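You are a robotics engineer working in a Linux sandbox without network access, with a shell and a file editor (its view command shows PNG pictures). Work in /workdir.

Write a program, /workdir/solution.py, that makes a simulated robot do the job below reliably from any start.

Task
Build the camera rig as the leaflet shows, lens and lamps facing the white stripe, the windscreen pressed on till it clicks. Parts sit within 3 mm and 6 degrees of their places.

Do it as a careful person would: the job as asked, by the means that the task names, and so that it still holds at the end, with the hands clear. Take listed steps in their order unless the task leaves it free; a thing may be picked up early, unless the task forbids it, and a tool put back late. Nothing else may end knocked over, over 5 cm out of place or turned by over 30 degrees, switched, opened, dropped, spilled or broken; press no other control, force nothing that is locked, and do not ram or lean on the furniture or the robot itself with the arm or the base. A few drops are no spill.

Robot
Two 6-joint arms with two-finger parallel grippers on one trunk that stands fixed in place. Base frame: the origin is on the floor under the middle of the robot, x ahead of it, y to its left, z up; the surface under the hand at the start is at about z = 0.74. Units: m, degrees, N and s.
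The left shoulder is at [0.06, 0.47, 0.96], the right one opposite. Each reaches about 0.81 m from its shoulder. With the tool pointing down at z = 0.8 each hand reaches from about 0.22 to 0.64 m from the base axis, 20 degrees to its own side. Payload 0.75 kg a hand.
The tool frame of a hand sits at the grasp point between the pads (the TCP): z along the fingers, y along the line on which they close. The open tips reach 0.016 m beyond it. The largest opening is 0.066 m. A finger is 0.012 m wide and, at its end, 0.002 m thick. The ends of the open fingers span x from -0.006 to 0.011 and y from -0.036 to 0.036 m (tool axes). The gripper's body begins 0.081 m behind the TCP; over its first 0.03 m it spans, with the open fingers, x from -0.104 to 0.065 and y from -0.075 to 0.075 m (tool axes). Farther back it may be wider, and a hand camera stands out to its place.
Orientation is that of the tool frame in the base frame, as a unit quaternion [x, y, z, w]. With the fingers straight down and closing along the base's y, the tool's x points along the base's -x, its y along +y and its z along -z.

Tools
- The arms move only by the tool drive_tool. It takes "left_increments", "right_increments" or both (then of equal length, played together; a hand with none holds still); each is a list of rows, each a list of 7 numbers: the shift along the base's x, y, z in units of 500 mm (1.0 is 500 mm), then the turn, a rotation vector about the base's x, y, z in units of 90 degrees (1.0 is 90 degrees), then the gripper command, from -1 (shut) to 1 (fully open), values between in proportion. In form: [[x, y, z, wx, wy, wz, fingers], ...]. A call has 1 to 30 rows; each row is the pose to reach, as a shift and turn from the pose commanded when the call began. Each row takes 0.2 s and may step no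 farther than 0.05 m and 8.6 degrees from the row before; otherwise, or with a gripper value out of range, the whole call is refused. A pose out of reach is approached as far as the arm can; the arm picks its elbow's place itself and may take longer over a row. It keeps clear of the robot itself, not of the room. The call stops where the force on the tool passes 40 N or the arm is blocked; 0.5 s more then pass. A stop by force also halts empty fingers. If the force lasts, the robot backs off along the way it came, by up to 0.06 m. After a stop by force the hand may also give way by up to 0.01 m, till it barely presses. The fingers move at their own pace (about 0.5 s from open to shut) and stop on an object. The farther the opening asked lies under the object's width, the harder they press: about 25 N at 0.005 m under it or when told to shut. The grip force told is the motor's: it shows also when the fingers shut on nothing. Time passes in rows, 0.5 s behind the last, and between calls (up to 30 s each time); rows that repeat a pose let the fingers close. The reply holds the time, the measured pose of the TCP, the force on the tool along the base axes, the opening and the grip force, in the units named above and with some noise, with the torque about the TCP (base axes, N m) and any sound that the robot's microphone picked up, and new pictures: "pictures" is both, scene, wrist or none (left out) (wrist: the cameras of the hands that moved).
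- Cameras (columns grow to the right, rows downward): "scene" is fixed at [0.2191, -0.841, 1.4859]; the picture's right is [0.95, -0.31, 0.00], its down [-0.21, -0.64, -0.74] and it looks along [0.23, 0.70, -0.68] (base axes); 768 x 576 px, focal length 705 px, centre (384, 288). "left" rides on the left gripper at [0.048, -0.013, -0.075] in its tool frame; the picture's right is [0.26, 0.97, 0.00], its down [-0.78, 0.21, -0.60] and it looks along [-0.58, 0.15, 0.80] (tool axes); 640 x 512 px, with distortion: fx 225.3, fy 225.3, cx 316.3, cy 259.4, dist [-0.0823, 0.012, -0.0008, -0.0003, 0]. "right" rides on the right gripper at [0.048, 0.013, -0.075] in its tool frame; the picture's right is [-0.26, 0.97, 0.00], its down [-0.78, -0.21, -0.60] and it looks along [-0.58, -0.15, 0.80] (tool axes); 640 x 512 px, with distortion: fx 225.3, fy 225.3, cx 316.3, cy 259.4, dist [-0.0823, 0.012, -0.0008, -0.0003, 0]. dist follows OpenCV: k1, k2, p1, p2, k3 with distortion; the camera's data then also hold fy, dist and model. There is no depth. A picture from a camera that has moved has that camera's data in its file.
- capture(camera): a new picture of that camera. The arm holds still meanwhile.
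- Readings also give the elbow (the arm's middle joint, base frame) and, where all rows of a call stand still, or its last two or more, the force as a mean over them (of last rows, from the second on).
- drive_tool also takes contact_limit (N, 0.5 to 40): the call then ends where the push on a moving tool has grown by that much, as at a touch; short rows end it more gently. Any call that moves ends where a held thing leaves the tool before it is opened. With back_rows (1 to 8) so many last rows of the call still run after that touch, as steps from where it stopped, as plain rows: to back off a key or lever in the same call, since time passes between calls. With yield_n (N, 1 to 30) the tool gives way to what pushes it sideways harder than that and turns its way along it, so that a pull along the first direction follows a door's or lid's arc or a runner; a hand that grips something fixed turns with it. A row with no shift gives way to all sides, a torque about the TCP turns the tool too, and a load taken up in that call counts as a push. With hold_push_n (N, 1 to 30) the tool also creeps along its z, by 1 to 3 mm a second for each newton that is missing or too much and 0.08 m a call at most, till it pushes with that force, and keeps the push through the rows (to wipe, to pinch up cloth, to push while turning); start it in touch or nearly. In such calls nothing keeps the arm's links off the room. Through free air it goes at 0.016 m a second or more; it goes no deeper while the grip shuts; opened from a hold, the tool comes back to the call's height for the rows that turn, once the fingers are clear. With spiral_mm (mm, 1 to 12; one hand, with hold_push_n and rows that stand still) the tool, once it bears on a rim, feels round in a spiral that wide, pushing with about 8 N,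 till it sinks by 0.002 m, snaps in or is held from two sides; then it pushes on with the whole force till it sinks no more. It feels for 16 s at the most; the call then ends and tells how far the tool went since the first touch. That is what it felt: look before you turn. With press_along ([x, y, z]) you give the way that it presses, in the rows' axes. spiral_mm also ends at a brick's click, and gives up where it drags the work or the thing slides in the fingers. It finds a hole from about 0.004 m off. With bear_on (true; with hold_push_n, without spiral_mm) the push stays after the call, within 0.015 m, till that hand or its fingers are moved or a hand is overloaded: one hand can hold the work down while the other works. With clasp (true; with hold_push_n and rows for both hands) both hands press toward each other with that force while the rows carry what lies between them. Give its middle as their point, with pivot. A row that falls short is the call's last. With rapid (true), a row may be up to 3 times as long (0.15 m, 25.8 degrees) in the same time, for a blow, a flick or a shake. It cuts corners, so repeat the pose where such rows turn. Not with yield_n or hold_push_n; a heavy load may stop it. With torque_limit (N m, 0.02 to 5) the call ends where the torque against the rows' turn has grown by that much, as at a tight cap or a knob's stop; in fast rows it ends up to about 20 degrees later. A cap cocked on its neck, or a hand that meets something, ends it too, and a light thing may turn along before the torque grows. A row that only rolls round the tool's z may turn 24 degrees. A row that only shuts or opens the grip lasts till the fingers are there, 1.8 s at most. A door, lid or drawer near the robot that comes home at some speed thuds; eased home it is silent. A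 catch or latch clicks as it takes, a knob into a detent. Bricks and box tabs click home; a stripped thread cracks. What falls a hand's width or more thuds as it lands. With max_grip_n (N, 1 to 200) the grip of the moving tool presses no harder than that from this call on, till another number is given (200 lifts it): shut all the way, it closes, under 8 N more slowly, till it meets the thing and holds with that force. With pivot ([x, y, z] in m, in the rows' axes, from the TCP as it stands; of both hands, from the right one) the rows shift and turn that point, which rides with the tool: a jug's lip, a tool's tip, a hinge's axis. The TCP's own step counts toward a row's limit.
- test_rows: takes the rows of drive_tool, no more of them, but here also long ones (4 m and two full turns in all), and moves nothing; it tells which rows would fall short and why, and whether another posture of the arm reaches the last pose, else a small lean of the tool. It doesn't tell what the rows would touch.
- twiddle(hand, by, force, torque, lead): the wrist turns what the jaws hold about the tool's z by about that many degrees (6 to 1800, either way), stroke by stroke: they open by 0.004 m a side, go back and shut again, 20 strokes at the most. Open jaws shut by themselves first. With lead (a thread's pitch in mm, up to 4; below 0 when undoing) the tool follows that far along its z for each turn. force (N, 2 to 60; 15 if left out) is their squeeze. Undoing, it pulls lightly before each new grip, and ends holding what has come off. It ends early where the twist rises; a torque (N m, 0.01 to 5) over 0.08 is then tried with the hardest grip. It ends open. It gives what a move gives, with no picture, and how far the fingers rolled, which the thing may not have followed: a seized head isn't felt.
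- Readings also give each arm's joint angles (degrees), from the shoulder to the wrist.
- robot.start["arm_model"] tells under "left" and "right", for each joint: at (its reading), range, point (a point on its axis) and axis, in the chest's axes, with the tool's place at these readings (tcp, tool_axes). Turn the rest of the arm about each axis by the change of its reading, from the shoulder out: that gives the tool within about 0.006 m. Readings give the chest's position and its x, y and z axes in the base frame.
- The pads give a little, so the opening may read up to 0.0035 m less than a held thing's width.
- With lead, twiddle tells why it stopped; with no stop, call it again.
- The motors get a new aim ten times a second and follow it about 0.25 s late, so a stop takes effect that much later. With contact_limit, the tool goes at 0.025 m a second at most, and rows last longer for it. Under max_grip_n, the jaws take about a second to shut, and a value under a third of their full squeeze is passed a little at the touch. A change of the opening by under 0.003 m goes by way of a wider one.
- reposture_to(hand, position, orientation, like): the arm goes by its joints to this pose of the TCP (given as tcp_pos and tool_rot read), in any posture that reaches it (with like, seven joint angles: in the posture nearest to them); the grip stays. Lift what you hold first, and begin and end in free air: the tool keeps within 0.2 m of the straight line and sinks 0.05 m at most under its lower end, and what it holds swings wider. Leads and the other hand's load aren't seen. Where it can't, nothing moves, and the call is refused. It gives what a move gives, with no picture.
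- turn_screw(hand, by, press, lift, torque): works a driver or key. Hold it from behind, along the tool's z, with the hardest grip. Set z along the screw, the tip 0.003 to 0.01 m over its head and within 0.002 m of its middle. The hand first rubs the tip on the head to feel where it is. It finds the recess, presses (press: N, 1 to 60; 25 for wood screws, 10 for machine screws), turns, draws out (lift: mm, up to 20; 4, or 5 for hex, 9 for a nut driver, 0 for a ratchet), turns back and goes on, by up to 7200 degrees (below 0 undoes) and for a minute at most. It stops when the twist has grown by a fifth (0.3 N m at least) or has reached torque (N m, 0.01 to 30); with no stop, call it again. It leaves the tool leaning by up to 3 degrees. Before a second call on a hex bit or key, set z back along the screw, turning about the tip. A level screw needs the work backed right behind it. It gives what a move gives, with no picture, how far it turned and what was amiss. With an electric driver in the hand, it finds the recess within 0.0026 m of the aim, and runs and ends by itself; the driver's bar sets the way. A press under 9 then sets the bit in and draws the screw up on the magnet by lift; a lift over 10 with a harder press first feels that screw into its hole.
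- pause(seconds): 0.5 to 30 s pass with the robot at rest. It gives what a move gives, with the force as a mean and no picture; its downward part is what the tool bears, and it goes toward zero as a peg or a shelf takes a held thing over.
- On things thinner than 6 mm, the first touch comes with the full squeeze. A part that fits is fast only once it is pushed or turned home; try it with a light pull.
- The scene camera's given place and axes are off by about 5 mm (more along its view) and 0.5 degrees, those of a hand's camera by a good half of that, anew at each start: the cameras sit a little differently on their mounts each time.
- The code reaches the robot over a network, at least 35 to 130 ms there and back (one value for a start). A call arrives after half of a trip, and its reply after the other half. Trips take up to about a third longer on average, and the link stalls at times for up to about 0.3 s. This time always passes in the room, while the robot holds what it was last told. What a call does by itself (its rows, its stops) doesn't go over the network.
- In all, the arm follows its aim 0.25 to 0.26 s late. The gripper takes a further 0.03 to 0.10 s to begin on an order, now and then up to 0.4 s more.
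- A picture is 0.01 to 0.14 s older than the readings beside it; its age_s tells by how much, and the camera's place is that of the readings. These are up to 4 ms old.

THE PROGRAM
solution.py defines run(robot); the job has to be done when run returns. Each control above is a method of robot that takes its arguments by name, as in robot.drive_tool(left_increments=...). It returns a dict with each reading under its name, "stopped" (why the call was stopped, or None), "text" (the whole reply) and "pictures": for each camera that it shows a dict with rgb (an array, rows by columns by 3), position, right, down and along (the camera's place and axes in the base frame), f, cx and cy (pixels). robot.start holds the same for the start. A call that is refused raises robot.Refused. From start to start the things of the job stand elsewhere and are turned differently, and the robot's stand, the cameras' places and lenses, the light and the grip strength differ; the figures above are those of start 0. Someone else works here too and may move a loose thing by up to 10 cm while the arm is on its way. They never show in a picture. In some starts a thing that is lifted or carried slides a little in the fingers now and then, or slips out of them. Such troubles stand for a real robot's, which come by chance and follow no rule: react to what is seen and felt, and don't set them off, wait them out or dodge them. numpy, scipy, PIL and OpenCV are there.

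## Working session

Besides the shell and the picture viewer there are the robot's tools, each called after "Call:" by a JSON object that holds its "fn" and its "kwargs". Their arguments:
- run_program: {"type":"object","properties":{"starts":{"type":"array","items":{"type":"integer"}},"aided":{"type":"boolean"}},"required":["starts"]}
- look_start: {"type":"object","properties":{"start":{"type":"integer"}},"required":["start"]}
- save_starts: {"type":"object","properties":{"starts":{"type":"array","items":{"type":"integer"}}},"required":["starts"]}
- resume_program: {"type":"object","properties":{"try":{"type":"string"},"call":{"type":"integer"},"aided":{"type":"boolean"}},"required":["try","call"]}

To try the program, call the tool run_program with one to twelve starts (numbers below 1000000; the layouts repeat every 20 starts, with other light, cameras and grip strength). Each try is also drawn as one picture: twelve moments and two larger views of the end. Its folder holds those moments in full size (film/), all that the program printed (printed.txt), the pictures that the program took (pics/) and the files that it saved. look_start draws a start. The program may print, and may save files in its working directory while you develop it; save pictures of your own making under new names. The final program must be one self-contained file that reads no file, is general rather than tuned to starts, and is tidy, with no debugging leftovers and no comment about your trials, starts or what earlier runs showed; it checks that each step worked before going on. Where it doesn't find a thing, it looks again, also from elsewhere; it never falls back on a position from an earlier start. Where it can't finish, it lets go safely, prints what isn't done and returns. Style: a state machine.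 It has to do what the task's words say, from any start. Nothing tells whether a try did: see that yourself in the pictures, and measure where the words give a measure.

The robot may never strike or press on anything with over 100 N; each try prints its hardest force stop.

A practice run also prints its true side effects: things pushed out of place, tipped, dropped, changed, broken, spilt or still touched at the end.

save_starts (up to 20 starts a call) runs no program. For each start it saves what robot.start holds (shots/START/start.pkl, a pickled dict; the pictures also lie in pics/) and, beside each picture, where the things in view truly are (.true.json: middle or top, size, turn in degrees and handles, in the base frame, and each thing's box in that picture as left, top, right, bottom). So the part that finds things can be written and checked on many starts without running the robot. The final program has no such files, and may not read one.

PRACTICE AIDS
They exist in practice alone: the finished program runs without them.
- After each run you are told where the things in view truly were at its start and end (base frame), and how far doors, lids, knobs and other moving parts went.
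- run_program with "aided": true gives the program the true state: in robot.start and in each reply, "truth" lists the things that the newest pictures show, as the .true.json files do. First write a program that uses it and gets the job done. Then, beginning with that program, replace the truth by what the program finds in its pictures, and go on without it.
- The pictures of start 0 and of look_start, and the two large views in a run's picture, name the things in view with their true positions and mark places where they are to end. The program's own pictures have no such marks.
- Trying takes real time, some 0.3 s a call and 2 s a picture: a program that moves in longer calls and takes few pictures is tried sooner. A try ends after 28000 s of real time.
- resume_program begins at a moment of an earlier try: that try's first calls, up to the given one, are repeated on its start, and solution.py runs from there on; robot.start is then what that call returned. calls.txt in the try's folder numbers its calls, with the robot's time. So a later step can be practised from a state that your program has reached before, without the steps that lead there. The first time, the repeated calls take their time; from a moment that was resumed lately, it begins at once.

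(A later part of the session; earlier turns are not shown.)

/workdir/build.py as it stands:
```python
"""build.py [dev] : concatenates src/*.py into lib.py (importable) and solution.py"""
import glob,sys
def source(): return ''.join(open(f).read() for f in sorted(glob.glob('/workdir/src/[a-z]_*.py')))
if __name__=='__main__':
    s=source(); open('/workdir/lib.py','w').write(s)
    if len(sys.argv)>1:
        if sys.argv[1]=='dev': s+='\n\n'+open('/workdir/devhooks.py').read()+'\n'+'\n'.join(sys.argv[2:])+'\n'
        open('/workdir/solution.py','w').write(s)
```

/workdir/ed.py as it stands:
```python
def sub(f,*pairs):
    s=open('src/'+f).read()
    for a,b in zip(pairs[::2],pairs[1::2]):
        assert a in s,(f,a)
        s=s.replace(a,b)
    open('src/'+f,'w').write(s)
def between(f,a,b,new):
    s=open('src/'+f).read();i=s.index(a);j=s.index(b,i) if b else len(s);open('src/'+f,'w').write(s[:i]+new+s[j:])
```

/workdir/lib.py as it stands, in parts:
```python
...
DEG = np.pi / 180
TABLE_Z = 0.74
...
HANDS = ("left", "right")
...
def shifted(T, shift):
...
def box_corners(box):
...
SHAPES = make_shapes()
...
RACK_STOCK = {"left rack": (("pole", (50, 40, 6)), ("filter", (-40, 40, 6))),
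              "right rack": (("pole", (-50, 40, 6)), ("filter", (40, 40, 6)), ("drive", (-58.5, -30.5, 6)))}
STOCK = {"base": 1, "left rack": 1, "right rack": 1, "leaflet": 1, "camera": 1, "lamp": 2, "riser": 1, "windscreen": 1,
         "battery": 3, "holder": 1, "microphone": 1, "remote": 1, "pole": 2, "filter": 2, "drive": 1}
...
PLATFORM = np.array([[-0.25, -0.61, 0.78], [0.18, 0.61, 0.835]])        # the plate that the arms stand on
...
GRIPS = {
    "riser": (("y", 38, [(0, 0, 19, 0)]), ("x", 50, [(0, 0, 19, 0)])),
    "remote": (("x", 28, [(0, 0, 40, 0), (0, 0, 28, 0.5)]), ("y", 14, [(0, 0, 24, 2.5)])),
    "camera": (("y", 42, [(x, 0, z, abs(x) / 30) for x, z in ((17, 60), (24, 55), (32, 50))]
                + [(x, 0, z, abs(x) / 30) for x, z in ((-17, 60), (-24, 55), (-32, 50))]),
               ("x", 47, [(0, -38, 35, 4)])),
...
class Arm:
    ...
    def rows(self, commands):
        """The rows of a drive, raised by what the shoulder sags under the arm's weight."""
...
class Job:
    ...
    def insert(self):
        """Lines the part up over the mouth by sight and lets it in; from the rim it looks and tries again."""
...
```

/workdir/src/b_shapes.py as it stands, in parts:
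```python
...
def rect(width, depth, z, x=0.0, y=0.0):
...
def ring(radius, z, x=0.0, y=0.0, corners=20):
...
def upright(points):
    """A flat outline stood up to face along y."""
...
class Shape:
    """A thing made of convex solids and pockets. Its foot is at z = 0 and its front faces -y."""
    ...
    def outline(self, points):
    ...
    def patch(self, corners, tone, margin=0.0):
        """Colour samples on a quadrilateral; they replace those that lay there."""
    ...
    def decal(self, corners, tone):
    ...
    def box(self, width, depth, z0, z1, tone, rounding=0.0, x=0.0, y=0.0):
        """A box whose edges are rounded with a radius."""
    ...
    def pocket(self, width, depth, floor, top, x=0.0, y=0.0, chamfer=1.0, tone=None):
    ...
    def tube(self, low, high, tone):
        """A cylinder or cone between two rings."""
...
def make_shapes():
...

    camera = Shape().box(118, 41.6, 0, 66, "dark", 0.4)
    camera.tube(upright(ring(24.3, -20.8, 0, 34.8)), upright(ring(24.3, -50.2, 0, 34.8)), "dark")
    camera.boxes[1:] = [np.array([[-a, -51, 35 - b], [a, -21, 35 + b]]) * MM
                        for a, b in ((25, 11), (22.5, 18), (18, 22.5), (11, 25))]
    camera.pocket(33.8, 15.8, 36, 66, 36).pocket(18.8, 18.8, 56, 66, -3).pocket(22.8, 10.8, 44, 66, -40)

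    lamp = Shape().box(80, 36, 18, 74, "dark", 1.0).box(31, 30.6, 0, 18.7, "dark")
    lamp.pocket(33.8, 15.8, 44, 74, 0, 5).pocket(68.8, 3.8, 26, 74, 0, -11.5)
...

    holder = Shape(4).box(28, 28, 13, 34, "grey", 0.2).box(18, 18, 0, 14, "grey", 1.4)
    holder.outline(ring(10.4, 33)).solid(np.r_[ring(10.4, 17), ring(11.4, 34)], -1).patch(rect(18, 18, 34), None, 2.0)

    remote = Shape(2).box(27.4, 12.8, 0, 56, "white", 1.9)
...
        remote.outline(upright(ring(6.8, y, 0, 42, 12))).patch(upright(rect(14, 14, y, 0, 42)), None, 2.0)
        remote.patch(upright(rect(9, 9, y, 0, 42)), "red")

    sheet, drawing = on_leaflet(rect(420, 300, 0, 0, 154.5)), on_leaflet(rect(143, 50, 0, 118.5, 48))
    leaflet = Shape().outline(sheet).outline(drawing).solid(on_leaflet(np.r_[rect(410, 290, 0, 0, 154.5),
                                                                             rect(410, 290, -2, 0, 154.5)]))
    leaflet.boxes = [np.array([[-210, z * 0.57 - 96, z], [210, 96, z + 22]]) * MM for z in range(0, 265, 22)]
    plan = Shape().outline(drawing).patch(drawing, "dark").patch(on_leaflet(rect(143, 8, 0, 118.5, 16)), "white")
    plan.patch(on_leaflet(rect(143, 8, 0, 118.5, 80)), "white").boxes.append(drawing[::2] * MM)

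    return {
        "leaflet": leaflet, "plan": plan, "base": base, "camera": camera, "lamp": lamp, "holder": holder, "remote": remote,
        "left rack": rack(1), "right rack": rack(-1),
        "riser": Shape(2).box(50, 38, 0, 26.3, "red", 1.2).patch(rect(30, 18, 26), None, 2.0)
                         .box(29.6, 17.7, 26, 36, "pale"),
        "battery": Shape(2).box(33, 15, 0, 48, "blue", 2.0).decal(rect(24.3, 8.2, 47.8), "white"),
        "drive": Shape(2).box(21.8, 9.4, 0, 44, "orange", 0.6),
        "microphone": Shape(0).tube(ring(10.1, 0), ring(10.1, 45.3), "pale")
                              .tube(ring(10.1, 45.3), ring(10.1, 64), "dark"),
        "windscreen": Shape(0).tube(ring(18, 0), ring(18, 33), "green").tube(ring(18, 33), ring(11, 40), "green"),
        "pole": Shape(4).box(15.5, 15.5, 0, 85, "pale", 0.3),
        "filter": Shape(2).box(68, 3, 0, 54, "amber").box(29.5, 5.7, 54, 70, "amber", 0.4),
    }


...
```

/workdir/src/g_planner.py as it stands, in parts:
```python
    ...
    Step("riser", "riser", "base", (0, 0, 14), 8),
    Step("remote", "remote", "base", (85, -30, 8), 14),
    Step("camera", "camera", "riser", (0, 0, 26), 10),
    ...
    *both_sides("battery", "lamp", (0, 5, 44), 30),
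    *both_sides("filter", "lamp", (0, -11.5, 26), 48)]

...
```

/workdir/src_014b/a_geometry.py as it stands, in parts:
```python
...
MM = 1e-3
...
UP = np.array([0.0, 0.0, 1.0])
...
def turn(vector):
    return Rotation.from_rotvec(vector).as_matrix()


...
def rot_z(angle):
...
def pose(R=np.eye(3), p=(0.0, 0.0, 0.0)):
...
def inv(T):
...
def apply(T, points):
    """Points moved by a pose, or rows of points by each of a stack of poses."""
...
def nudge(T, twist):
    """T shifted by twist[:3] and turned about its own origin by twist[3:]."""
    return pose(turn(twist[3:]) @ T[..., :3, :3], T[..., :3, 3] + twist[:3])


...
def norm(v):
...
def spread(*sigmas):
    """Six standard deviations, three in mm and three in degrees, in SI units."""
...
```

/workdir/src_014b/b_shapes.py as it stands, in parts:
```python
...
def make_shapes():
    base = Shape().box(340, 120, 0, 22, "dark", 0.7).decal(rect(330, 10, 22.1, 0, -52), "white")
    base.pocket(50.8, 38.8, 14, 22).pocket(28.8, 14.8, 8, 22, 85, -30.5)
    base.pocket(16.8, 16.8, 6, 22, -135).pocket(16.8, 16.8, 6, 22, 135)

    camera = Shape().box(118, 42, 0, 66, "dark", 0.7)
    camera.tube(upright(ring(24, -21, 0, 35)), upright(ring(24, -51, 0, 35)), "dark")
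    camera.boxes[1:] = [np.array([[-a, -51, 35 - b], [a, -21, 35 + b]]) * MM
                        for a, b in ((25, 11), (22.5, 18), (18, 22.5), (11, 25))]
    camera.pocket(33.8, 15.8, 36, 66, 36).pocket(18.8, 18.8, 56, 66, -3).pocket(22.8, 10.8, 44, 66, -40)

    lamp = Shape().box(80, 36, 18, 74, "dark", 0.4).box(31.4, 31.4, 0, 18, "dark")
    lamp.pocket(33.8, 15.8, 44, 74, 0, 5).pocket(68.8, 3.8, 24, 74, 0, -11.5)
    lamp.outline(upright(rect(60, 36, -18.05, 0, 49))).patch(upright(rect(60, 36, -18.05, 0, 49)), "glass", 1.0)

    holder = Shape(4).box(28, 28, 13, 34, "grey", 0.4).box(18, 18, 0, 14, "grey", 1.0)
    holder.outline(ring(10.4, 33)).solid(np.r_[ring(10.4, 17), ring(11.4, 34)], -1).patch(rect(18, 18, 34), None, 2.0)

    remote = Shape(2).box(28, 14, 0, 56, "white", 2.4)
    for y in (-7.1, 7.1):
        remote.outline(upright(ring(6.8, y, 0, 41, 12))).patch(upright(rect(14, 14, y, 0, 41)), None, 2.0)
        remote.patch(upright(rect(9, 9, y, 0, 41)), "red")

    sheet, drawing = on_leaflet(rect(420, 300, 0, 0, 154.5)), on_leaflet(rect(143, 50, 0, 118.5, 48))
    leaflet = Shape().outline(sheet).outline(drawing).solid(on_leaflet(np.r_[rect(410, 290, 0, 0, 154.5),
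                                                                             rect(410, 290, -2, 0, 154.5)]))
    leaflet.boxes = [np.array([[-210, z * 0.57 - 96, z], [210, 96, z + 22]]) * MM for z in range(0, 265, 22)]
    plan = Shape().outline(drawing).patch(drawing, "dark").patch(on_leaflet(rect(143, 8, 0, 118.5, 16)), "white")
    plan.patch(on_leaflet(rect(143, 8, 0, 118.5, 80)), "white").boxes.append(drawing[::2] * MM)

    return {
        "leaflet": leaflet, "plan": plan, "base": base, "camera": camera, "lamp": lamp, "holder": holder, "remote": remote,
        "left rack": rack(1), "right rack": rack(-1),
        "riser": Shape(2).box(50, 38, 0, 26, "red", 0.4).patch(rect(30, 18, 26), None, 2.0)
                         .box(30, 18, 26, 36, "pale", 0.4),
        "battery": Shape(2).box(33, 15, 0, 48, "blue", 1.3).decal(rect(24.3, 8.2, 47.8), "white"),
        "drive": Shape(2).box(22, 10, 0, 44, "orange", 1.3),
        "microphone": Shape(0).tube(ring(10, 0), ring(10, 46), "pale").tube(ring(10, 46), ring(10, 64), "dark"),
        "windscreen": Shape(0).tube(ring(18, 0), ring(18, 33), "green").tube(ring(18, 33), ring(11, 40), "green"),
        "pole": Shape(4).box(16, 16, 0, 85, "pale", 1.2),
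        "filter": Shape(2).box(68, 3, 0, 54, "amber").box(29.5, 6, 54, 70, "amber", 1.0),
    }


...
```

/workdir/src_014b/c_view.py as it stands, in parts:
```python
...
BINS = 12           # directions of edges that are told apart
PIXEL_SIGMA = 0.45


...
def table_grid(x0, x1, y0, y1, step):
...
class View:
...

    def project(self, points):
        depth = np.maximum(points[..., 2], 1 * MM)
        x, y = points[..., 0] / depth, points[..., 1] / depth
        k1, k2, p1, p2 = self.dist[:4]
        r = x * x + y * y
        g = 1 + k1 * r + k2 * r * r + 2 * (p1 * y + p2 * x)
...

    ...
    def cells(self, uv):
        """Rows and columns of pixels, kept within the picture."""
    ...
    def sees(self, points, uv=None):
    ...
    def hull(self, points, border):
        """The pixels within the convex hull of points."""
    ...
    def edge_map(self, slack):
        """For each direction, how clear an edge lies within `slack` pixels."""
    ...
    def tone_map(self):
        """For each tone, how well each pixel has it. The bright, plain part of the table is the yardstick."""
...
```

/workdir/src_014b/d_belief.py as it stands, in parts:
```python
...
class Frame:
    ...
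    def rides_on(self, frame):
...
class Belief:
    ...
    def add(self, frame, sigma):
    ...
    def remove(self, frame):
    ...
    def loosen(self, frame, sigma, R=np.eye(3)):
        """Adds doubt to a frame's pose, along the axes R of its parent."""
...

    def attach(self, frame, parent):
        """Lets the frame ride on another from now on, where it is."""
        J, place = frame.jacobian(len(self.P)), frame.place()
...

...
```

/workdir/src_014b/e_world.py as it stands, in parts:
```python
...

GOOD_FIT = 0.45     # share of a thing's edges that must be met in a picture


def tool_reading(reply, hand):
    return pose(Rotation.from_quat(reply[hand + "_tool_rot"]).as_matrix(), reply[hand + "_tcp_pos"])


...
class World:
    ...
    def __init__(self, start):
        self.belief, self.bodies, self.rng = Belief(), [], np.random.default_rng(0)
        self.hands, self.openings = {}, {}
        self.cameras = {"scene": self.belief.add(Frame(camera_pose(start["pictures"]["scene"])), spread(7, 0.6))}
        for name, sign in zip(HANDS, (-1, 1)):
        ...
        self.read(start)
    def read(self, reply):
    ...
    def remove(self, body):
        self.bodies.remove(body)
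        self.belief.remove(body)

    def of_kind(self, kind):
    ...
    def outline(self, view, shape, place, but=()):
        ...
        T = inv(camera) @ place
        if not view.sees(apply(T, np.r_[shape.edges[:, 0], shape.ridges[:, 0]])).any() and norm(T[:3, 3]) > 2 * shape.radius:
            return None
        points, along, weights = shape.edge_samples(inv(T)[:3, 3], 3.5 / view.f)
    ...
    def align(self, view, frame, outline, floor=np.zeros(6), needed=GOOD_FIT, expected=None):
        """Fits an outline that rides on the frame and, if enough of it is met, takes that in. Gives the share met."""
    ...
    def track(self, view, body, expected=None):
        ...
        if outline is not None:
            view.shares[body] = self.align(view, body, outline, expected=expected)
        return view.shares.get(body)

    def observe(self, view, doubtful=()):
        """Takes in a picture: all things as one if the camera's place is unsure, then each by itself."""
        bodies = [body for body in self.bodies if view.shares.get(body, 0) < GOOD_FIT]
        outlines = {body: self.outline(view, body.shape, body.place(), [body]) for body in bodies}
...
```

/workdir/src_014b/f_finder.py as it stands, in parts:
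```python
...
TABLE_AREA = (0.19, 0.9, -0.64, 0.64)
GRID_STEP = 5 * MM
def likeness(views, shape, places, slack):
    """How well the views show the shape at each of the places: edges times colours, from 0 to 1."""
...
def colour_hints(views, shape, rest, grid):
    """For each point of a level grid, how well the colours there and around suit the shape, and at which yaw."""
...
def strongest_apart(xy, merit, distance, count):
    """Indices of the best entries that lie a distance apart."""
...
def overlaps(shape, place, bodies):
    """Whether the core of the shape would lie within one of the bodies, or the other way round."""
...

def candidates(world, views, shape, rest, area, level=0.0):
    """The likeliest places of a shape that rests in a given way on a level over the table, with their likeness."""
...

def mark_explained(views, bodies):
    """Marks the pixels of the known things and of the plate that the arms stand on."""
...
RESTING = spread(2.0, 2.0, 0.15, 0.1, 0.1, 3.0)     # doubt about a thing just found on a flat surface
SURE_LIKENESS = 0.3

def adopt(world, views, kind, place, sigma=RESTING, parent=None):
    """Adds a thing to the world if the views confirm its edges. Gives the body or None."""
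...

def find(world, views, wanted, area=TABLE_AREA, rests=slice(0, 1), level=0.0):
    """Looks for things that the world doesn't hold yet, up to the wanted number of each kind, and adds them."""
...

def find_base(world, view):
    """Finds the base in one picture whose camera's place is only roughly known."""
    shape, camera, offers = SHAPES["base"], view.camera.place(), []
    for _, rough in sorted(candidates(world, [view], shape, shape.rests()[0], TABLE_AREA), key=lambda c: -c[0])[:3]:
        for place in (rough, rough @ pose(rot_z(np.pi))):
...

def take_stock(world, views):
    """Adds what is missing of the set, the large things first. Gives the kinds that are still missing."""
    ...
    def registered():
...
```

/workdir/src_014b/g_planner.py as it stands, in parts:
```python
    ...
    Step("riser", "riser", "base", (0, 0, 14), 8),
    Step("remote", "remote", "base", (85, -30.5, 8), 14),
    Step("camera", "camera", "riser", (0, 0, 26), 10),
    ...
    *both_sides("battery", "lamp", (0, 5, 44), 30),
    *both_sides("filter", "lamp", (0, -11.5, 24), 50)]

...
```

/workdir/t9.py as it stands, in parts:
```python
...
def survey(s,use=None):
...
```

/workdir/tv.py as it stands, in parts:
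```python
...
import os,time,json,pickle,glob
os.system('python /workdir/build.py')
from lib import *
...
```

```bash
cd /workdir && cp -r src src_014b && cat > /tmp/e1.py <<'E'
import sys; sys.path.insert(0,'/workdir')
from ed import *
sub('b_shapes.py',
 'base = Shape().box(340, 120, 0, 22, "dark", 0.7).decal(rect(330, 10, 22.1, 0, -52), "white")','base = Shape().box(340, 119.5, 0, 22, "dark", 0.7).decal(rect(331, 10.3, 22.1, 0, -52), "white")',
 'base.pocket(50.8, 38.8, 14, 22).pocket(28.8, 14.8, 8, 22, 85, -30.5)','base.pocket(51, 39, 14, 22).pocket(28.8, 14.8, 8, 22, 85, -30)',
 'base.pocket(16.8, 16.8, 6, 22, -135).pocket(16.8, 16.8, 6, 22, 135)','base.pocket(16.5, 16.5, 6, 22, -135).pocket(16.5, 16.5, 6, 22, 135)',
 'Shape().box(118, 42, 0, 66, "dark", 0.7)','Shape().box(118, 41.6, 0, 66, "dark", 0.4)',
 'upright(ring(24, -21, 0, 35)), upright(ring(24, -51, 0, 35))','upright(ring(24.3, -20.8, 0, 34.8)), upright(ring(24.3, -50.2, 0, 34.8))',
 'box(80, 36, 18, 74, "dark", 0.4).box(31.4, 31.4, 0, 18, "dark")','box(80, 36, 18, 74, "dark", 1.0).box(31, 30.6, 0, 18.7, "dark")',
 'pocket(68.8, 3.8, 24, 74, 0, -11.5)','pocket(68.8, 3.8, 26, 74, 0, -11.5)',
 'lamp.outline(upright(rect(60, 36, -18.05, 0, 49))).patch(upright(rect(60, 36, -18.05, 0, 49)), "glass", 1.0)',
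 'window = upright(rect(59, 35, -18.05, 0, 49.7))\n    lamp.outline(window).patch(window, "glass", 1.0)',
 'box(28, 28, 13, 34, "grey", 0.4).box(18, 18, 0, 14, "grey", 1.0)','box(28, 28, 13, 34, "grey", 0.2).box(18, 18, 0, 14, "grey", 1.4)',
 'Shape(2).box(28, 14, 0, 56, "white", 2.4)','Shape(2).box(27.4, 12.8, 0, 56, "white", 1.9)',
 'for y in (-7.1, 7.1):','for y in (-7.3, 7.3):',
 'ring(6.8, y, 0, 41, 12))).patch(upright(rect(14, 14, y, 0, 41)), None, 2.0)','ring(6.8, y, 0, 42, 12))).patch(upright(rect(14, 14, y, 0, 42)), None, 2.0)',
 'rect(9, 9, y, 0, 41)','rect(9, 9, y, 0, 42)',
 'box(50, 38, 0, 26, "red", 0.4)','box(50, 38, 0, 26.3, "red", 1.2)',
 '.box(30, 18, 26, 36, "pale", 0.4)','.box(29.6, 17.7, 26, 36, "pale")',
 'box(33, 15, 0, 48, "blue", 1.3)','box(33, 15, 0, 48, "blue", 2.0)',
 'box(22, 10, 0, 44, "orange", 1.3)','box(21.8, 9.4, 0, 44, "orange", 0.6)',
 'tube(ring(10, 0), ring(10, 46), "pale").tube(ring(10, 46), ring(10, 64), "dark")','tube(ring(10.1, 0), ring(10.1, 45.3), "pale")\n                              .tube(ring(10.1, 45.3), ring(10.1, 64), "dark")',
 'box(16, 16, 0, 85, "pale", 1.2)','box(15.5, 15.5, 0, 85, "pale", 0.3)',
 'box(29.5, 6, 54, 70, "amber", 1.0)','box(29.5, 5.7, 54, 70, "amber", 0.4)')
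sub('g_planner.py','(85, -30.5, 8)','(85, -30, 8)','(0, -11.5, 24), 50)','(0, -11.5, 26), 48)')
E
python /tmp/e1.py && python build.py && cat t9.py tv.py rp.py u3.py
```

```text
from tv import *
import sys
def survey(s,use=None):
    R=replies(f'009_start{s}');W=World(R[0]);V=[];t=time.process_time()
    for i,r in enumerate(R):
        W.read(r)
        for c in HANDS+('scene',):
            if c not in r['pictures']: continue
            v=W.view(c,r['pictures'][c],i<3);v.name=c
            if c in HANDS: v.camera=W.belief.snapshot(v.camera)
            if not W.bodies and c in HANDS:
                find_base(W,v)
                if W.bodies: first=(i,c)
            V.append(v);W.observe(v)
    t1=time.process_time();miss=take_stock(W,V);return W,V,R,miss,first,t1-t,time.process_time()-t1
if __name__=='__main__':
  for s in sys.argv[1:]:
    W,V,R,miss,first,t0,t1=survey(s);B=truths(R);out=[];E=[]
    Tb=[T for k,T in B if k=='base'][0];G=Tb@inv(W.of_kind('base')[0].place())
    for b in W.bodies:
        m=[gap(G@b.place(),T)*U for k,T in B if k==b.kind and norm((G@b.place())[:2,3]-T[:2,3])<.02]
        if not m: out.append(b.kind+str(b.place()[:3,3].round(2)));continue
        g=m[0];p=360/(b.shape.symmetry or 360000);g[5]=(g[5]+p/2)%p-p/2;E.append(np.abs(g))
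        if abs(g[5])>4: out.append(f'{b.kind} yaw {g[5]:.0f}')
    print(s,first,'%.0f+%.0fs'%(t0,t1),'missing',miss,'base off',(gap(W.of_kind('base')[0].place(),Tb)*U).round(1)[[0,1,5]],'max err',np.max(E,0).round(1),*out,flush=True)
# test helpers on logged runs
import os,time,json,pickle,glob
os.system('python /workdir/build.py')
from lib import *
import lib
from ld import load,rgb
from mont import mont
NAMES={'rig base':'base','camera riser':'riser','video camera':'camera','blue battery':'battery','memory drive':'drive','microphone holder':'holder','pencil microphone':'microphone','shutter remote':'remote','lamp pole':'pole','panel lamp':'lamp','amber filter':'filter','green windscreen':'windscreen'}
def replies(run):
    L=load(run);out=[]
    for e in L:
        r=e.get('reply')
        if r is None: continue
        for c,p in r['pictures'].items(): p['rgb']=rgb(p) if p['file'] else None
        out.append(r)
    return out
def tpose(t):
    k=NAMES[t['name']];R=rot_z(t['yaw']*DEG);p=np.array([*t['centre'][:2],t['foot_top_z'][0]])
    if k=='camera': p+=R@[0,.015,0]
    return k,pose(R,p)
def truths(R):
    T={}
    for r in R:
        for t in r.get('truth',[]):
            if t['name'] in NAMES and not any(n==t['name'] and norm(np.subtract(c,t['centre']))<.01 for n,c in T): T[(t['name'],tuple(t['centre']))]=t
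    B=[tpose(t) for t in T.values() if t['tilt']<5]
    for k,P in list(B):
        if k=='pole':
            n='left rack' if P[1,3]>0.02 else 'right rack';B.append((n,P@pose(p=-np.array(RACK_STOCK[n][0][1])*MM)))
    return B
def draw(W,v,box=None,z=2,mask=True,bodies=None):
    im=(255*(v.rgb[...,::-1]/220.).clip(0,1)**.6).astype(np.uint8)
    if mask: im[v.sight<30]=im[v.sight<30]*[1,.9,.8]+[0,0,25]
    im=cv2.resize(im,None,fx=z,fy=z,interpolation=cv2.INTER_CUBIC)
    for b in bodies or W.bodies:
        o=W.outline(v,b.shape,b.place(),[b])
        if o is None: continue
        for u in (v.project(o.points)+.5)*z-.5: cv2.circle(im,(int(round(u[0])),int(round(u[1]))),1 if z>2 else 0,(0,0,255) if z>2 else (0,255,0),-1)
    return im if box is None else im[box[1]*z:box[3]*z,box[0]*z:box[2]*z]
U=np.repeat([1e3,1/DEG],3)
def snap(run,pic):
    d=pickle.load(open(f'/tmp/snap/{run}/{pic}.pkl','rb'))
    for b in list(d['world'].bodies)+list(d['view'].shares): b.shape=SHAPES[b.kind]
    v=d['view']
    if not hasattr(v,'sight'): v.sight=d['world'].view(d['name'],dict(rgb=v.rgb,f=v.f,cx=v.centre[0],cy=v.centre[1],dist=v.dist)).sight
    return d
def crop(W,v,b,size=200,z=2,**kw):
    c=v.project(apply(inv(v.camera.place()),b.middle()[None]))[0].round().astype(int);c=c.clip(size//2,np.array(v.size)-size//2)
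    return draw(W,v,(c[0]-size//2,c[1]-size//2,c[0]+size//2,c[1]+size//2),z,**kw)
"""rp.py RUN [pics like r18 l3 ...] : replays the run with ITS program (runs/RUN/prog.py), pickles (world, view) at each picture to /tmp/snap/RUN/<pic>.pkl"""
import sys,os,glob,pickle,importlib.util,copy,numpy as np
from ld import load,rgb
class End(BaseException): pass
class Replay:
    class Refused(Exception): pass
    def __init__(s,run,last=10**6): s.L=load(run);s.i=0;s.last=last;s.start=s.get()
    def get(s):
        if s.i>=len(s.L) or s.i>s.last: raise End
        e=s.L[s.i];s.i+=1
        if 'refused' in e: raise s.Refused(e['refused'])
        r=dict(e['reply']);r['pictures']={c:dict(p,rgb=rgb(p)) for c,p in r['pictures'].items()};return r
    def __getattr__(s,name): return lambda **kw: s.get()
def module(path):
    spec=importlib.util.spec_from_file_location('lib',path);m=importlib.util.module_from_spec(spec);sys.modules['lib']=m;spec.loader.exec_module(m);return m
def dump(job,v,path):
    maps,im=v.maps,v.image;v.maps={};shapes={}
    for b in set(job.world.bodies)|set(v.shares): shapes[b]=b.shape;b.shape=None
    pickle.dump(dict(world=job.world,view=v,part=job.part,step=job.step,way=job.way,built=job.built,name=job.name),open(path,'wb'))
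    for b,s in shapes.items(): b.shape=s
    v.maps=maps
if __name__=='__main__':
    run=glob.glob(f'runs/{sys.argv[1]}*')[0];m=module(run+'/prog.py');out='/tmp/snap/'+sys.argv[1];os.makedirs(out,exist_ok=True)
    R=Replay(run,*map(int,sys.argv[2:]))
    m.ON_SEE=lambda job,v,robot: dump(job,v,'%s/%s%d.pkl'%(out,job.name[0],robot.count[job.name]))
    os.chdir(out)
    for e in R.L:
        for p in e.get('reply',{}).get('pictures',{}).values(): p['file']='/workdir/'+p['file'] if p['file'] else None
    try: m.run(R)
    except End: pass
"""u3.py RUN : low shares of things, with sample counts and distances"""
from tv import *
import sys,re
fs=sorted(glob.glob(f'/tmp/snap/{sys.argv[1]}/[lr][0-9]*.pkl'),key=os.path.getmtime);n=0;S=[]
for f in fs:
    pic=os.path.basename(f)[:-4];d=snap(sys.argv[1],pic);W,v=d['world'],d['view']
    for b,s in v.shares.items():
        if b not in W.bodies: continue
        o=W.outline(v,b.shape,b.place(),[b]);n+=1
        if o is None: continue
        S.append((s,len(o.points),norm(o.pivot)))
        if s<.45: print('%s:%s%d/n%d/%.0fcm'%(pic,b.kind[:3],100*s,len(o.points),100*norm(o.pivot)),end=' ')
S=np.array(S);print('\n',n,[np.percentile(S[(S[:,1]>a)&(S[:,1]<=b),0],[1,5,25,50]).round(2) for a,b in((0,25),(25,50),(50,100),(100,9999))])
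```

```bash
cd /workdir && cat > /tmp/e2.py <<'E'
import sys; sys.path.insert(0,'/workdir')
from ed import *
sub('a_geometry.py',
'''    return Rotation.from_rotvec(vector).as_matrix()
''','''    return Rotation.from_rotvec(np.reshape(vector, (-1, 3))).as_matrix().reshape(np.shape(vector) + (3,))
''',
'turn(twist[3:]) @ T[..., :3, :3], T[..., :3, 3] + twist[:3])','turn(twist[..., 3:]) @ T[..., :3, :3], T[..., :3, 3] + twist[..., :3])')
sub('d_belief.py','''    def attach(self, frame, parent):''','''    def reset(self, frame, T, sigma):
        """Replaces all that is known of a frame's pose."""
        frame.T, self.P[frame.slot], self.P[:, frame.slot] = T, 0, 0
        self.loosen(frame, sigma)

    def attach(self, frame, parent):''')
sub('e_world.py',
'GOOD_FIT = 0.45     # share of a thing\'s edges that must be met in a picture\n',
'GOOD_FIT = 0.45     # share of a thing\'s edges that must be met in a picture\nNO_FIT = 0.3        # under this share, a thing in plain sight isn\'t where it was\n',
'        self.hands, self.openings = {}, {}\n','        self.hands, self.openings, self.missed = {}, {}, set()\n',
'''        self.bodies.remove(body)
        self.belief.remove(body)
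''','''        """Forgets a thing and all that stands on it."""
        for other in [other for other in self.bodies if other is body or other.rides_on(body)]:
            self.bodies.remove(other)
            self.belief.remove(other)
            self.missed.discard(other)

    def lacking(self, *kinds):
        """How many things of these kinds, or of all, have no known place."""
        counts = {kind: STOCK[kind] - len(self.of_kind(kind)) for kind in kinds or STOCK}
        return {kind: count for kind, count in counts.items() if count > 0}
''',
'''            view.shares[body] = self.align(view, body, outline, expected=expected)
''','''            view.shares[body] = self.align(view, body, outline, expected=expected)
            if view.confirms(body):
                self.missed.discard(body)
            elif view.shares[body] < NO_FIT and len(outline.points) >= 40 and body.kind != "leaflet":
                self.missed.add(body)
''',
'if view.shares.get(body, 0) < GOOD_FIT]','if not view.confirms(body)]',
'''        if not view.sees(apply(T, np.r_[shape.edges[:, 0], shape.ridges[:, 0]])).any() and norm(T[:3, 3]) > 2 * shape.radius:
''','''        corners = apply(T, np.r_[shape.edges[:, 0], shape.ridges[:, 0]])
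        if not view.sees(corners).any() and norm(T[:3, 3]) > 2 * shape.radius:
''')
s=open('src/e_world.py').read();i=s.index('GOOD_FIT = 0.45');j=s.index('def tool_reading');c=s[i:j].rstrip()+'\n'
open('src/e_world.py','w').write(s[:i]+s[j:])
sub('c_view.py','PIXEL_SIGMA = 0.45\n','PIXEL_SIGMA = 0.45\n'+c,
'''    def project(self, points):''','''    def confirms(self, body):
        return self.shares.get(body, 0) >= GOOD_FIT

    def project(self, points):''')

between('f_finder.py','def candidates(','def mark_explained','''def narrowed(world, views, shape, clouds, reach, freedom):
    """The likeliest places, with their likeness, that clouds of poses of a shape's middle narrow down to."""
    middle = pose(p=shape.centre)

    def best_of(clouds, slack):
        merit = likeness(views, shape, clouds.reshape(-1, 4, 4) @ inv(middle), slack).reshape(clouds.shape[:2])
        return np.take_along_axis(clouds, np.argsort(-merit, 1)[:, :8, None, None], 1), merit.max(1)

    clouds, merit = best_of(clouds, 7 if shape.radius > 0.05 else 3)
    stages = ((3, 0.35 * reach, 8), (3, 0.2 * reach, 6), (1, 1.5 * MM, 5), (1, 0.7 * MM, 4))
    for slack, step, count in (stage for stage in stages for _ in range(sum(freedom) // 3)):
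        clouds = clouds[strongest_apart(clouds[:, 0, :2, 3], merit + 1e-6, reach, count)]
        uprights = np.eye(3)[np.abs(clouds[:, :2, 2, :3]).argmax(-1)]
        seeds = np.concatenate([clouds, clouds[:, :2] @ pose(turn(np.pi * uprights))], 1)
        scatter = np.repeat([step, 1.5 * step / shape.radius], 3) * freedom
        drawn = nudge(np.repeat(seeds, 10, 1), world.rng.normal(size=(len(clouds), 100, 6)) * scatter)
        clouds, merit = best_of(np.concatenate([seeds, drawn], 1), slack)
    return list(zip(merit, clouds[:, 0] @ inv(middle)))


def on_table(world, views, shape, rest):
    """The likeliest places of a shape that rests on the table in a given way, with their likeness."""
    grid = table_grid(*TABLE_AREA, GRID_STEP)
    hints, yaws = colour_hints(views, shape, rest, grid)
    hints[occupied(world, grid + UP * 5 * MM)] = 0
    hints *= (hints > 0.15 * hints.max()) * np.where(hints >= cv2.dilate(hints, np.ones((5, 5))), 1, 0.6)
    grid, yaws, reach = grid.reshape(-1, 3), yaws.ravel(), min(0.35 * shape.radius, 25 * MM)
    peaks = strongest_apart(grid, hints.ravel(), 1.5 * reach, 12)
    if not peaks:
        return []
    scatter = world.rng.uniform(-1, 1, (len(peaks), 400 if shape.radius > 0.05 else 150, 3))
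    yaws = yaws[peaks, None] + scatter[..., 2] * (0.2 if shape.radius > 0.1 else np.pi / 2)
    yaws[:, ::2] += np.pi
    clouds = pose(rot_z(yaws), grid[peaks, None] + scatter * [reach, reach, 0]) @ rest @ pose(p=shape.centre)
    return narrowed(world, views, shape, clouds, reach, (1, 1, 0, 0, 0, 1))


def new_edges(world, view):
    """How clear the edges are that belong to no known thing."""
    known, to_camera = np.zeros_like(view.sight), inv(view.camera.place())
    for outline in filter(None, (world.outline(view, body.shape, body.place(), [body]) for body in world.bodies)):
        known[view.cells(view.project(outline.points))] = 1
    outside = ~view.hull(apply(to_camera, box_corners(PLATFORM)), 3) & (cv2.dilate(known, np.ones((7, 7))) == 0)
    return view.edge_map(1).max(0) * outside / np.float32(255)


def anyhow(world, views, shape, around):
    """The likeliest places of a shape that lies around a point in any way, also on other things or against them."""
    flat = table_grid(*(around[[0, 0, 1, 1]] + [-0.2, 0.2, -0.2, 0.2]), GRID_STEP).reshape(-1, 3)
    grid = (flat + np.arange(0.008, 0.12, 0.008)[:, None, None] * UP).reshape(-1, 3)
    grid = grid[~occupied(world, grid)]
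    hints, seen = np.zeros((2, len(grid)))
    for view in views:
        points = apply(inv(view.camera.place()), grid)
        uv, size = view.project(points), 0.4 * shape.radius * view.f / norm(around - view.camera.place()[:3, 3])
        tone = cv2.dilate(view.tone_map()[np.unique(shape.tones)].max(0), np.ones((5, 5))) / np.float32(255)
        hint = cv2.GaussianBlur(new_edges(world, view) * tone, (0, 0), size)[view.cells(uv)]
        hints += np.log(hint + 0.01) * view.sees(points, uv)
        seen += view.sees(points, uv)
    reach = min(0.5 * shape.radius, 20 * MM)
    peaks = strongest_apart(grid, np.exp(hints / seen.clip(1)) * (seen > 1), reach, 16)
    if not peaks:
        return []
    count, rests = 1200, np.array(shape.rests())[:, :3, :3]
    turns = rot_z(world.rng.uniform(0, 2 * np.pi, count)) @ rests[np.arange(count) % len(rests)]
    turns[count // 2:] = Rotation.from_quat(world.rng.normal(size=(count // 2, 4))).as_matrix()
    clouds = pose(turns, grid[peaks, None] + world.rng.normal(size=(len(peaks), count, 3)) * 0.4 * reach)
    return narrowed(world, views, shape, clouds, reach, (1,) * 6)


def occupied(world, points):
    """Whether the points lie within known things."""
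    boxes = ((apply(inv(body.place()), points), box) for body in world.bodies for box in body.shape.boxes)
    return np.any([np.zeros(points.shape[:-1], bool)] + [((p > low) & (p < high)).all(-1) for p, (low, high) in boxes], 0)


''')
between('f_finder.py','def find(world','def find_base','''def find(world, views, wanted, rests=slice(0, 1)):
    """Looks on the table for up to the wanted number of each kind, and adds what it finds to the world."""
    mark_explained(views, world.bodies)
    shapes = {kind: SHAPES["plan" if kind == "leaflet" else kind] for kind in wanted}
    offers = [(merit, kind, place) for kind, shape in shapes.items() for rest in shape.rests()[rests]
              for merit, place in on_table(world, views, shape, rest)]
    found = []
    for merit, kind, place in sorted(offers, key=lambda offer: -offer[0]):
        if merit > SURE_LIKENESS and world.lacking(kind) and not overlaps(shapes[kind], place, world.bodies):
            found.append(adopt(world, views, kind, place, RESTING if place[2, 2] > 0.9 else LYING))
    return any(found)


def find_fallen(world, views, kind, around):
    """Looks around a point for a thing that has fallen, and adds it to the world."""
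    shape = SHAPES[kind]
    for merit, place in sorted(anyhow(world, views, shape, around), key=lambda offer: -offer[0]):
        if merit > SURE_LIKENESS and world.lacking(kind) and not overlaps(shape, place, world.bodies):
            adopt(world, views, kind, place, spread(2.0, 3.0))


''')
sub('f_finder.py','SURE_LIKENESS = 0.3','LYING = spread(2.0, 2.0, 1.0, 2.0, 2.0, 3.0)\nSURE_LIKENESS = 0.3',
'sorted(candidates(world, [view], shape, shape.rests()[0], TABLE_AREA), key=lambda c: -c[0])','sorted(on_table(world, [view], shape, shape.rests()[0]), key=lambda offer: -offer[0])')
between('f_finder.py','def take_stock',None,'''def registered(views):
    """The views whose camera's place has been checked against a known thing."""
    return [view for view in views if any(map(view.confirms, view.shares))]


def take_stock(world, views):
    """Adds what is missing of the set, the large things first."""
    def observe():
        for view in views:
            world.observe(view)

    for view in views:
        if world.lacking("base"):
            find_base(world, view)
    observe()
    for group in (("left rack", "right rack"), ("leaflet",), ("camera", "lamp"), ("riser", "windscreen", "battery"),
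                  ("holder", "microphone", "remote"), ("pole", "filter", "drive")):
        for rack in world.of_kind("left rack") + world.of_kind("right rack"):
            for kind, foot in RACK_STOCK[rack.kind]:
                seat = pose(p=np.array(foot) * MM)
                if world.lacking(kind) and not overlaps(SHAPES[kind], rack.place() @ seat, world.of_kind(kind)):
                    adopt(world, registered(views), kind, seat, spread(0.7, 1.5), rack)
        if world.lacking(*group) and find(world, registered(views), world.lacking(*group)):
            observe()
        if world.lacking(*group) and group[0] not in ("leaflet", "left rack"):
            find(world, registered(views), world.lacking(*group), slice(1, None))
''')
E
python /tmp/e2.py && sed -i 's/miss=take_stock(W,V);return/take_stock(W,V);miss=W.lacking();return/' t9.py && export OMP_NUM_THREADS=1 OPENBLAS_NUM_THREADS=1 && python build.py && (python t9.py 20 21 23 25 27 > /tmp/a.txt 2>&1 & sleep 3; python t9.py 29 31 33 36 38 > /tmp/b.txt 2>&1; wait; cat /tmp/a.txt /tmp/b.txt | cut -c1-250)
```

```text
20 (0, 'right') 5+20s missing {} base off [ 0.1  1.1 -0.1] max err [1.7 1.7 0.7 0.6 2.1 0.8] leaflet[ 0.84 -0.03  0.74]
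21 (0, 'right') 5+19s missing {} base off [ 4.2  0.5 -0.1] max err [1.4 1.6 0.9 1.2 1.8 0.9] leaflet[0.75 0.01 0.74]
23 (0, 'left') 4+16s missing {} base off [3.  0.4 0.3] max err [1.8 1.4 0.5 0.7 1.7 0.9] leaflet[0.69 0.   0.74]
25 (0, 'left') 4+17s missing {} base off [-3.8  2.5  0. ] max err [1.8 1.3 0.6 0.2 2.  1. ] leaflet[ 0.73 -0.    0.74]
27 (0, 'left') 4+16s missing {} base off [-0.7 -2.8 -0.5] max err [1.7 1.4 0.6 0.5 1.7 1. ] leaflet[0.78 0.1  0.74]
29 (0, 'left') 4+20s missing {} base off [ 6.7  0.3 -0.1] max err [2.6 1.5 0.7 0.5 1.5 1. ] leaflet[ 0.79 -0.06  0.74]
31 (0, 'right') 5+18s missing {} base off [ 2.6 -1.1  0.4] max err [3.4 2.2 0.8 0.5 2.1 1.4] leaflet[ 0.76 -0.07  0.74]
33 (0, 'left') 4+18s missing {} base off [-2.3  2.6  0.4] max err [3.  2.6 1.  0.6 2.5 1.3] leaflet[0.76 0.03 0.74]
36 (0, 'right') 5+17s missing {} base off [ 9.  -0.8  0.7] max err [3.4 2.5 0.8 0.5 2.1 1. ] leaflet[0.77 0.03 0.74]
38 (0, 'left') 3+16s missing {} base off [ 6.  -1.1 -0.4] max err [1.  1.2 0.9 0.4 1.6 1.3] leaflet[ 0.79 -0.03  0.74] battery[ 0.49 -0.21  0.74]
```

```bash
cd /workdir && cat > t10.py <<'E'
from t9 import *
for s in sys.argv[1:]:
    W,V,R,miss,first,t0,t1=survey(s);out=[];rng=np.random.default_rng(1);done=set()
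    for b in [b for b in W.bodies if b.kind in GRIPS]:
        if b.kind in done and b.place()[2,2]>.9: continue
        done.add(b.kind)
        O=[(len(o.points),i) for i,v in enumerate(V) if v.name in HANDS for o in [W.outline(v,b.shape,b.place(),[b])] if o]
        vs=[V[i] for n,i in sorted(O)[::-1][:3]];T=b.place();mid=b.middle();W.remove(b);n=len(W.bodies);t=time.process_time()
        around=np.r_[mid[:2]+rng.uniform(-.08,.08,2),TABLE_Z]
        offers=sorted(anyhow(W,vs,b.shape,around),key=lambda o:-o[0]);t=time.process_time()-t
        d=[norm(apply(p,b.shape.centre)-mid)*1e3 for m,p in offers]
        ang=[np.arccos(abs(p[:3,2]@T[:3,2]).clip(0,1))/DEG for m,p in offers]
        true=likeness(vs,b.shape,T[None],1)[0]
        out.append('%s true%.2f '%(b.kind[:5],true)+' '.join('%.2f/%.0fmm/%.0f'%(m,e,a) for (m,p),e,a in zip(offers[:2],d,ang))+' %.0fs'%t)
        W.add(b.kind,T,spread(1.,1.))
    print(s,*out,sep='\n  ',flush=True)
E
export OMP_NUM_THREADS=1 OPENBLAS_NUM_THREADS=1; (python t10.py 20 23 > /tmp/a.txt 2>&1 & sleep 3; python t10.py 38 29 > /tmp/b.txt 2>&1; wait; paste /tmp/a.txt /tmp/b.txt | column -t -s $'\t' | cut -c1-250)
```

```text
bash: column: command not found
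```

```bash
cat /tmp/a.txt /tmp/b.txt | cut -c1-150
```

```text
20
  pole true0.45 0.49/202mm/59 0.49/221mm/64 2s
  filte true0.46 0.51/2mm/3 0.41/76mm/18 3s
  drive true0.47 0.50/2mm/7 2s
  camer true0.67 0.61/2mm/1 3s
  lamp true0.62 0.58/2mm/3 0.18/80mm/86 2s
  batte true0.72 0.65/2mm/0 0.14/328mm/59 2s
  winds true0.62 0.65/13mm/2 0.25/43mm/26 3s
  riser true0.51 0.65/9mm/5 2s
  micro true0.51 0.29/198mm/15 0.26/237mm/67 2s
  holde true0.49 0.50/0mm/0 0.32/22mm/5 2s
  remot true0.52 0.43/116mm/72 0.40/126mm/67 2s
23
  pole true0.45 0.46/2mm/3 0.44/177mm/43 2s
  filte true0.52 0.47/2mm/3 2s
  drive true0.49 0.48/3mm/3 0.20/104mm/25 2s
  camer true0.67 0.54/6mm/10 0.44/39mm/88 2s
  lamp true0.49 0.55/2mm/2 0.34/51mm/49 2s
  batte true0.73 0.67/4mm/2 0.14/145mm/56 2s
  winds true0.61 0.80/8mm/1 2s
  riser true0.57 0.69/10mm/1 0.21/99mm/86 2s
  micro true0.54 0.33/122mm/49 0.32/131mm/45 2s
  holde true0.49 0.48/2mm/1 2s
  remot true0.49 0.51/3mm/7 0.23/127mm/86 2s
38
  pole true0.44 0.48/113mm/79 0.44/158mm/86 2s
  filte true0.53 0.53/1mm/1 2s
  drive true0.55 0.58/4mm/6 0.54/91mm/32 2s
  lamp true0.66 0.30/7mm/53 0.20/192mm/35 2s
  camer true0.70 0.47/7mm/3 0.32/32mm/89 3s
  batte true0.75 0.79/1mm/2 0.12/128mm/67 2s
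  riser true0.52 0.64/11mm/6 0.27/158mm/83 2s
  winds true0.58 0.79/8mm/2 0.58/74mm/43 2s
  holde true0.57 0.46/2mm/5 0.41/128mm/12 2s
  micro true0.48 0.27/181mm/60 0.27/154mm/41 2s
  remot true0.46 0.46/1mm/2 0.30/216mm/86 2s
29
  pole true0.38 0.42/294mm/88 0.39/268mm/89 2s
  filte true0.35 0.33/16mm/20 0.32/58mm/25 2s
  drive true0.56 0.60/2mm/2 0.14/64mm/25 2s
  lamp true0.71 0.61/4mm/1 2s
  camer true0.67 0.66/1mm/1 0.20/75mm/78 2s
  batte true0.79 0.67/2mm/2 0.14/160mm/22 2s
  winds true0.65 0.79/8mm/3 2s
  riser true0.67 0.66/2mm/4 0.20/204mm/78 2s
  holde true0.45 0.48/4mm/7 0.14/44mm/52 2s
  micro true0.50 0.24/273mm/44 0.21/263mm/43 2s
  remot true0.42 0.41/2mm/2 0.31/163mm/50 2s
```

```bash
cd /workdir && cat > /tmp/e3.py <<'E'
import sys; sys.path.insert(0,'/workdir')
from ed import *
sub('f_finder.py',
'def narrowed(world, views, shape, clouds, reach, freedom):','def narrowed(world, views, shape, clouds, reach, freedom, settle=lambda places: places):',
'''        merit = likeness(views, shape, clouds.reshape''','''        clouds = settle(clouds)
        merit = likeness(views, shape, clouds.reshape''',
'hints[occupied(world, grid + UP * 5 * MM)] = 0','hints[relief(world, grid) > TABLE_Z] = 0')
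between('f_finder.py','def new_edges','def mark_explained','''def relief(world, grid):
    """The height of the known things over the points of a grid on the table; nothing lies on the leaflet."""
    heights = np.full(grid.shape[:2], TABLE_Z, np.float32)
    boxes = [(apply(body.place(), box_corners(box)), body.kind) for body in world.bodies for box in body.shape.boxes]
    for corners, kind in sorted(boxes + [(box_corners(PLATFORM), "leaflet")], key=lambda box: box[0][:, 2].max()):
        cells = ((corners - grid[0, 0]) / (grid[1, 1, 0] - grid[0, 0, 0]))[:, 1::-1].round().astype(np.int32)
        cv2.fillConvexPoly(heights, cv2.convexHull(cells), float(corners[:, 2].max() + (kind == "leaflet")))
    return heights


def new_edges(world, view):
    """How clear the edges are that belong to no known thing."""
    known = np.zeros_like(view.sight)
    for outline in filter(None, (world.outline(view, body.shape, body.place(), [body]) for body in world.bodies)):
        known[view.cells(view.project(outline.points))] = 1
    return view.edge_map(1).max(0) * (cv2.dilate(known, np.ones((7, 7))) == 0) / np.float32(255)


def anyhow(world, views, shape, around):
    """The likeliest places of a shape that lies around a point in any way, also on other things or against them."""
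    grid = table_grid(*(around[[0, 0, 1, 1]] + [-0.25, 0.25, -0.25, 0.25]), GRID_STEP / 2)
    heights, skin = relief(world, grid), np.concatenate([shape.edges[:, 0], shape.ridges[:, 0], shape.spots[::3]])
    skin = skin - shape.centre

    def settle(middles):
        points = apply(middles, skin)
        cells = ((points - grid[0, 0])[..., :2] / (GRID_STEP / 2)).round().astype(int).clip(0, len(heights) - 1)
        room = (points[..., 2] - heights[cells[..., 0], cells[..., 1]]).min(-1)
        return shifted(middles, (room.clip(-2 * MM, 2 * MM) - room)[..., None] * UP)

    floor = np.dstack([grid[..., :2], heights])[::2, ::2][heights[::2, ::2] < TABLE_Z + 0.2]
    spots = np.concatenate([floor + UP * half for half in np.unique(np.diff(shape.bounds, axis=0) / 2)])
    hints, seen = np.zeros((2, len(spots)))
    for view in views:
        points = apply(inv(view.camera.place()), spots)
        uv, size = view.project(points), 0.4 * shape.radius * view.f / norm(around - view.camera.place()[:3, 3])
        tone = cv2.dilate(view.tone_map()[np.unique(shape.tones)].max(0), np.ones((5, 5))) / np.float32(255)
        hint = cv2.GaussianBlur(new_edges(world, view) * tone, (0, 0), size)[view.cells(uv)]
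        hints += np.log(hint + 0.01) * view.sees(points, uv)
        seen += view.sees(points, uv)
    reach = min(0.5 * shape.radius, 20 * MM)
    peaks = strongest_apart(spots, np.exp(hints / seen.clip(1)) * (seen > 1), reach, 20)
    if not peaks:
        return []
    count, rests = 1200, np.array(shape.rests())[:, :3, :3]
    turns = rot_z(world.rng.uniform(0, 2 * np.pi, count)) @ rests[np.arange(count) % len(rests)]
    turns[count // 2:] = Rotation.from_quat(world.rng.normal(size=(count // 2, 4))).as_matrix()
    clouds = pose(turns, spots[peaks, None] + world.rng.normal(size=(len(peaks), count, 3)) * 0.4 * reach)
    return narrowed(world, views, shape, clouds, reach, (1,) * 6, settle)


''')
E
python /tmp/e3.py; export OMP_NUM_THREADS=1 OPENBLAS_NUM_THREADS=1; python build.py; (python t10.py 20 23 > /tmp/a.txt 2>&1 & sleep 3; python t10.py 38 29 > /tmp/b.txt 2>&1; wait; cat /tmp/a.txt /tmp/b.txt | cut -c1-150)
```

```text
20
  pole true0.45 0.51/278mm/63 0.47/302mm/60 2s
  filte true0.46 0.40/11mm/2 0.09/85mm/11 3s
  drive true0.47 0.38/10mm/2 0.28/121mm/52 3s
  camer true0.67 0.62/1mm/3 0.49/30mm/1 4s
  lamp true0.62 0.60/1mm/0 0.23/32mm/72 3s
  batte true0.72 0.71/2mm/0 0.11/164mm/35 2s
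  winds true0.62 0.63/1mm/2 0.07/65mm/89 3s
  riser true0.51 0.54/1mm/1 0.13/175mm/85 2s
  micro true0.50 0.27/226mm/28 0.18/127mm/48 1s
  holde true0.49 0.52/1mm/4 0.12/287mm/57 2s
  remot true0.52 0.39/272mm/89 0.35/260mm/82 1s
23
  pole true0.45 0.45/246mm/8 0.40/173mm/32 1s
  filte true0.52 0.40/11mm/5 0.13/76mm/31 2s
  drive true0.49 0.40/10mm/4 0.25/114mm/23 2s
  camer true0.67 0.54/3mm/3 0.39/39mm/81 2s
  lamp true0.49 0.56/1mm/1 0.32/43mm/61 2s
  batte true0.73 0.75/2mm/2 0.13/119mm/55 1s
  winds true0.61 0.60/4mm/1 0.17/19mm/75 2s
  riser true0.57 0.63/1mm/2 0.19/57mm/39 2s
  micro true0.54 0.34/324mm/48 0.25/290mm/88 2s
  holde true0.49 0.50/2mm/3 0.24/217mm/5 2s
  remot true0.49 0.53/3mm/6 0.32/188mm/82 2s
38
  pole true0.44 0.47/113mm/78 0.42/95mm/86 2s
  filte true0.53 0.44/11mm/4 0.15/80mm/19 3s
  drive true0.55 0.52/12mm/8 0.38/130mm/77 3s
  lamp true0.66 0.64/2mm/1 0.20/247mm/35 3s
  camer true0.70 0.59/3mm/3 0.56/30mm/1 3s
  batte true0.75 0.76/1mm/2 0.09/115mm/37 2s
  riser true0.52 0.60/2mm/1 0.21/146mm/86 2s
  winds true0.58 0.40/4mm/1 0.17/35mm/14 3s
  holde true0.57 0.58/0mm/1 0.26/133mm/61 3s
  micro true0.48 0.22/250mm/38 0.20/261mm/12 2s
  remot true0.46 0.46/2mm/1 0.38/198mm/62 3s
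29
  pole true0.38 0.47/202mm/47 0.38/295mm/85 1s
  filte true0.35 0.38/18mm/79 0.24/45mm/40 1s
  drive true0.56 0.53/128mm/83 0.48/11mm/8 2s
  lamp true0.71 0.61/2mm/1 0.11/52mm/68 2s
  camer true0.67 0.64/1mm/1 0.47/30mm/1 2s
  batte true0.79 0.68/1mm/1 0.11/157mm/18 1s
  winds true0.65 0.66/1mm/1 2s
  riser true0.67 0.68/0mm/5 0.13/237mm/76 2s
  holde true0.45 0.47/3mm/9 0.02/91mm/35 2s
  micro true0.50 0.53/1mm/1 0.24/186mm/72 1s
  remot true0.43 0.44/2mm/5 0.32/98mm/53 2s
```

```bash
cd /workdir && cat > t11.py <<'E'
from t9 import *
s,kind=sys.argv[1:3];W,V,R,miss,first,t0,t1=survey(s);b=W.of_kind(kind)[0]
O=[(len(o.points),i) for i,v in enumerate(V) if v.name in HANDS for o in [W.outline(v,b.shape,b.place(),[b])] if o]
vs=[V[i] for n,i in sorted(O)[::-1][:3]];mid=b.middle();W.remove(b)
offers=sorted(anyhow(W,vs,b.shape,np.r_[mid[:2],TABLE_Z]),key=lambda o:-o[0]);rows=[]
for v in vs:
    im=v.rgb[...,::-1].copy()
    for m,p in offers[:3]:
        o=W.outline(v,b.shape,p)
        if o:
            for u in v.project(o.points): cv2.circle(im,(int(u[0]),int(u[1])),1,(0,0,255),-1)
    u=v.project(apply(inv(v.camera.place()),mid[None]))[0];cv2.circle(im,(int(u[0]),int(u[1])),30,(0,255,0),1)
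    tone=cv2.dilate(v.tone_map()[np.unique(b.shape.tones)].max(0),np.ones((5,5)))/255
    h=(new_edges(W,v)*tone*255).astype(np.uint8);rows.append(np.r_[im,np.dstack([h]*3)])
cv2.imwrite('v/a.png',cv2.resize(np.concatenate(rows,1),None,fx=.8,fy=.8,interpolation=cv2.INTER_AREA))
E
python t11.py 20 microphone
```

```text
(no output)
```

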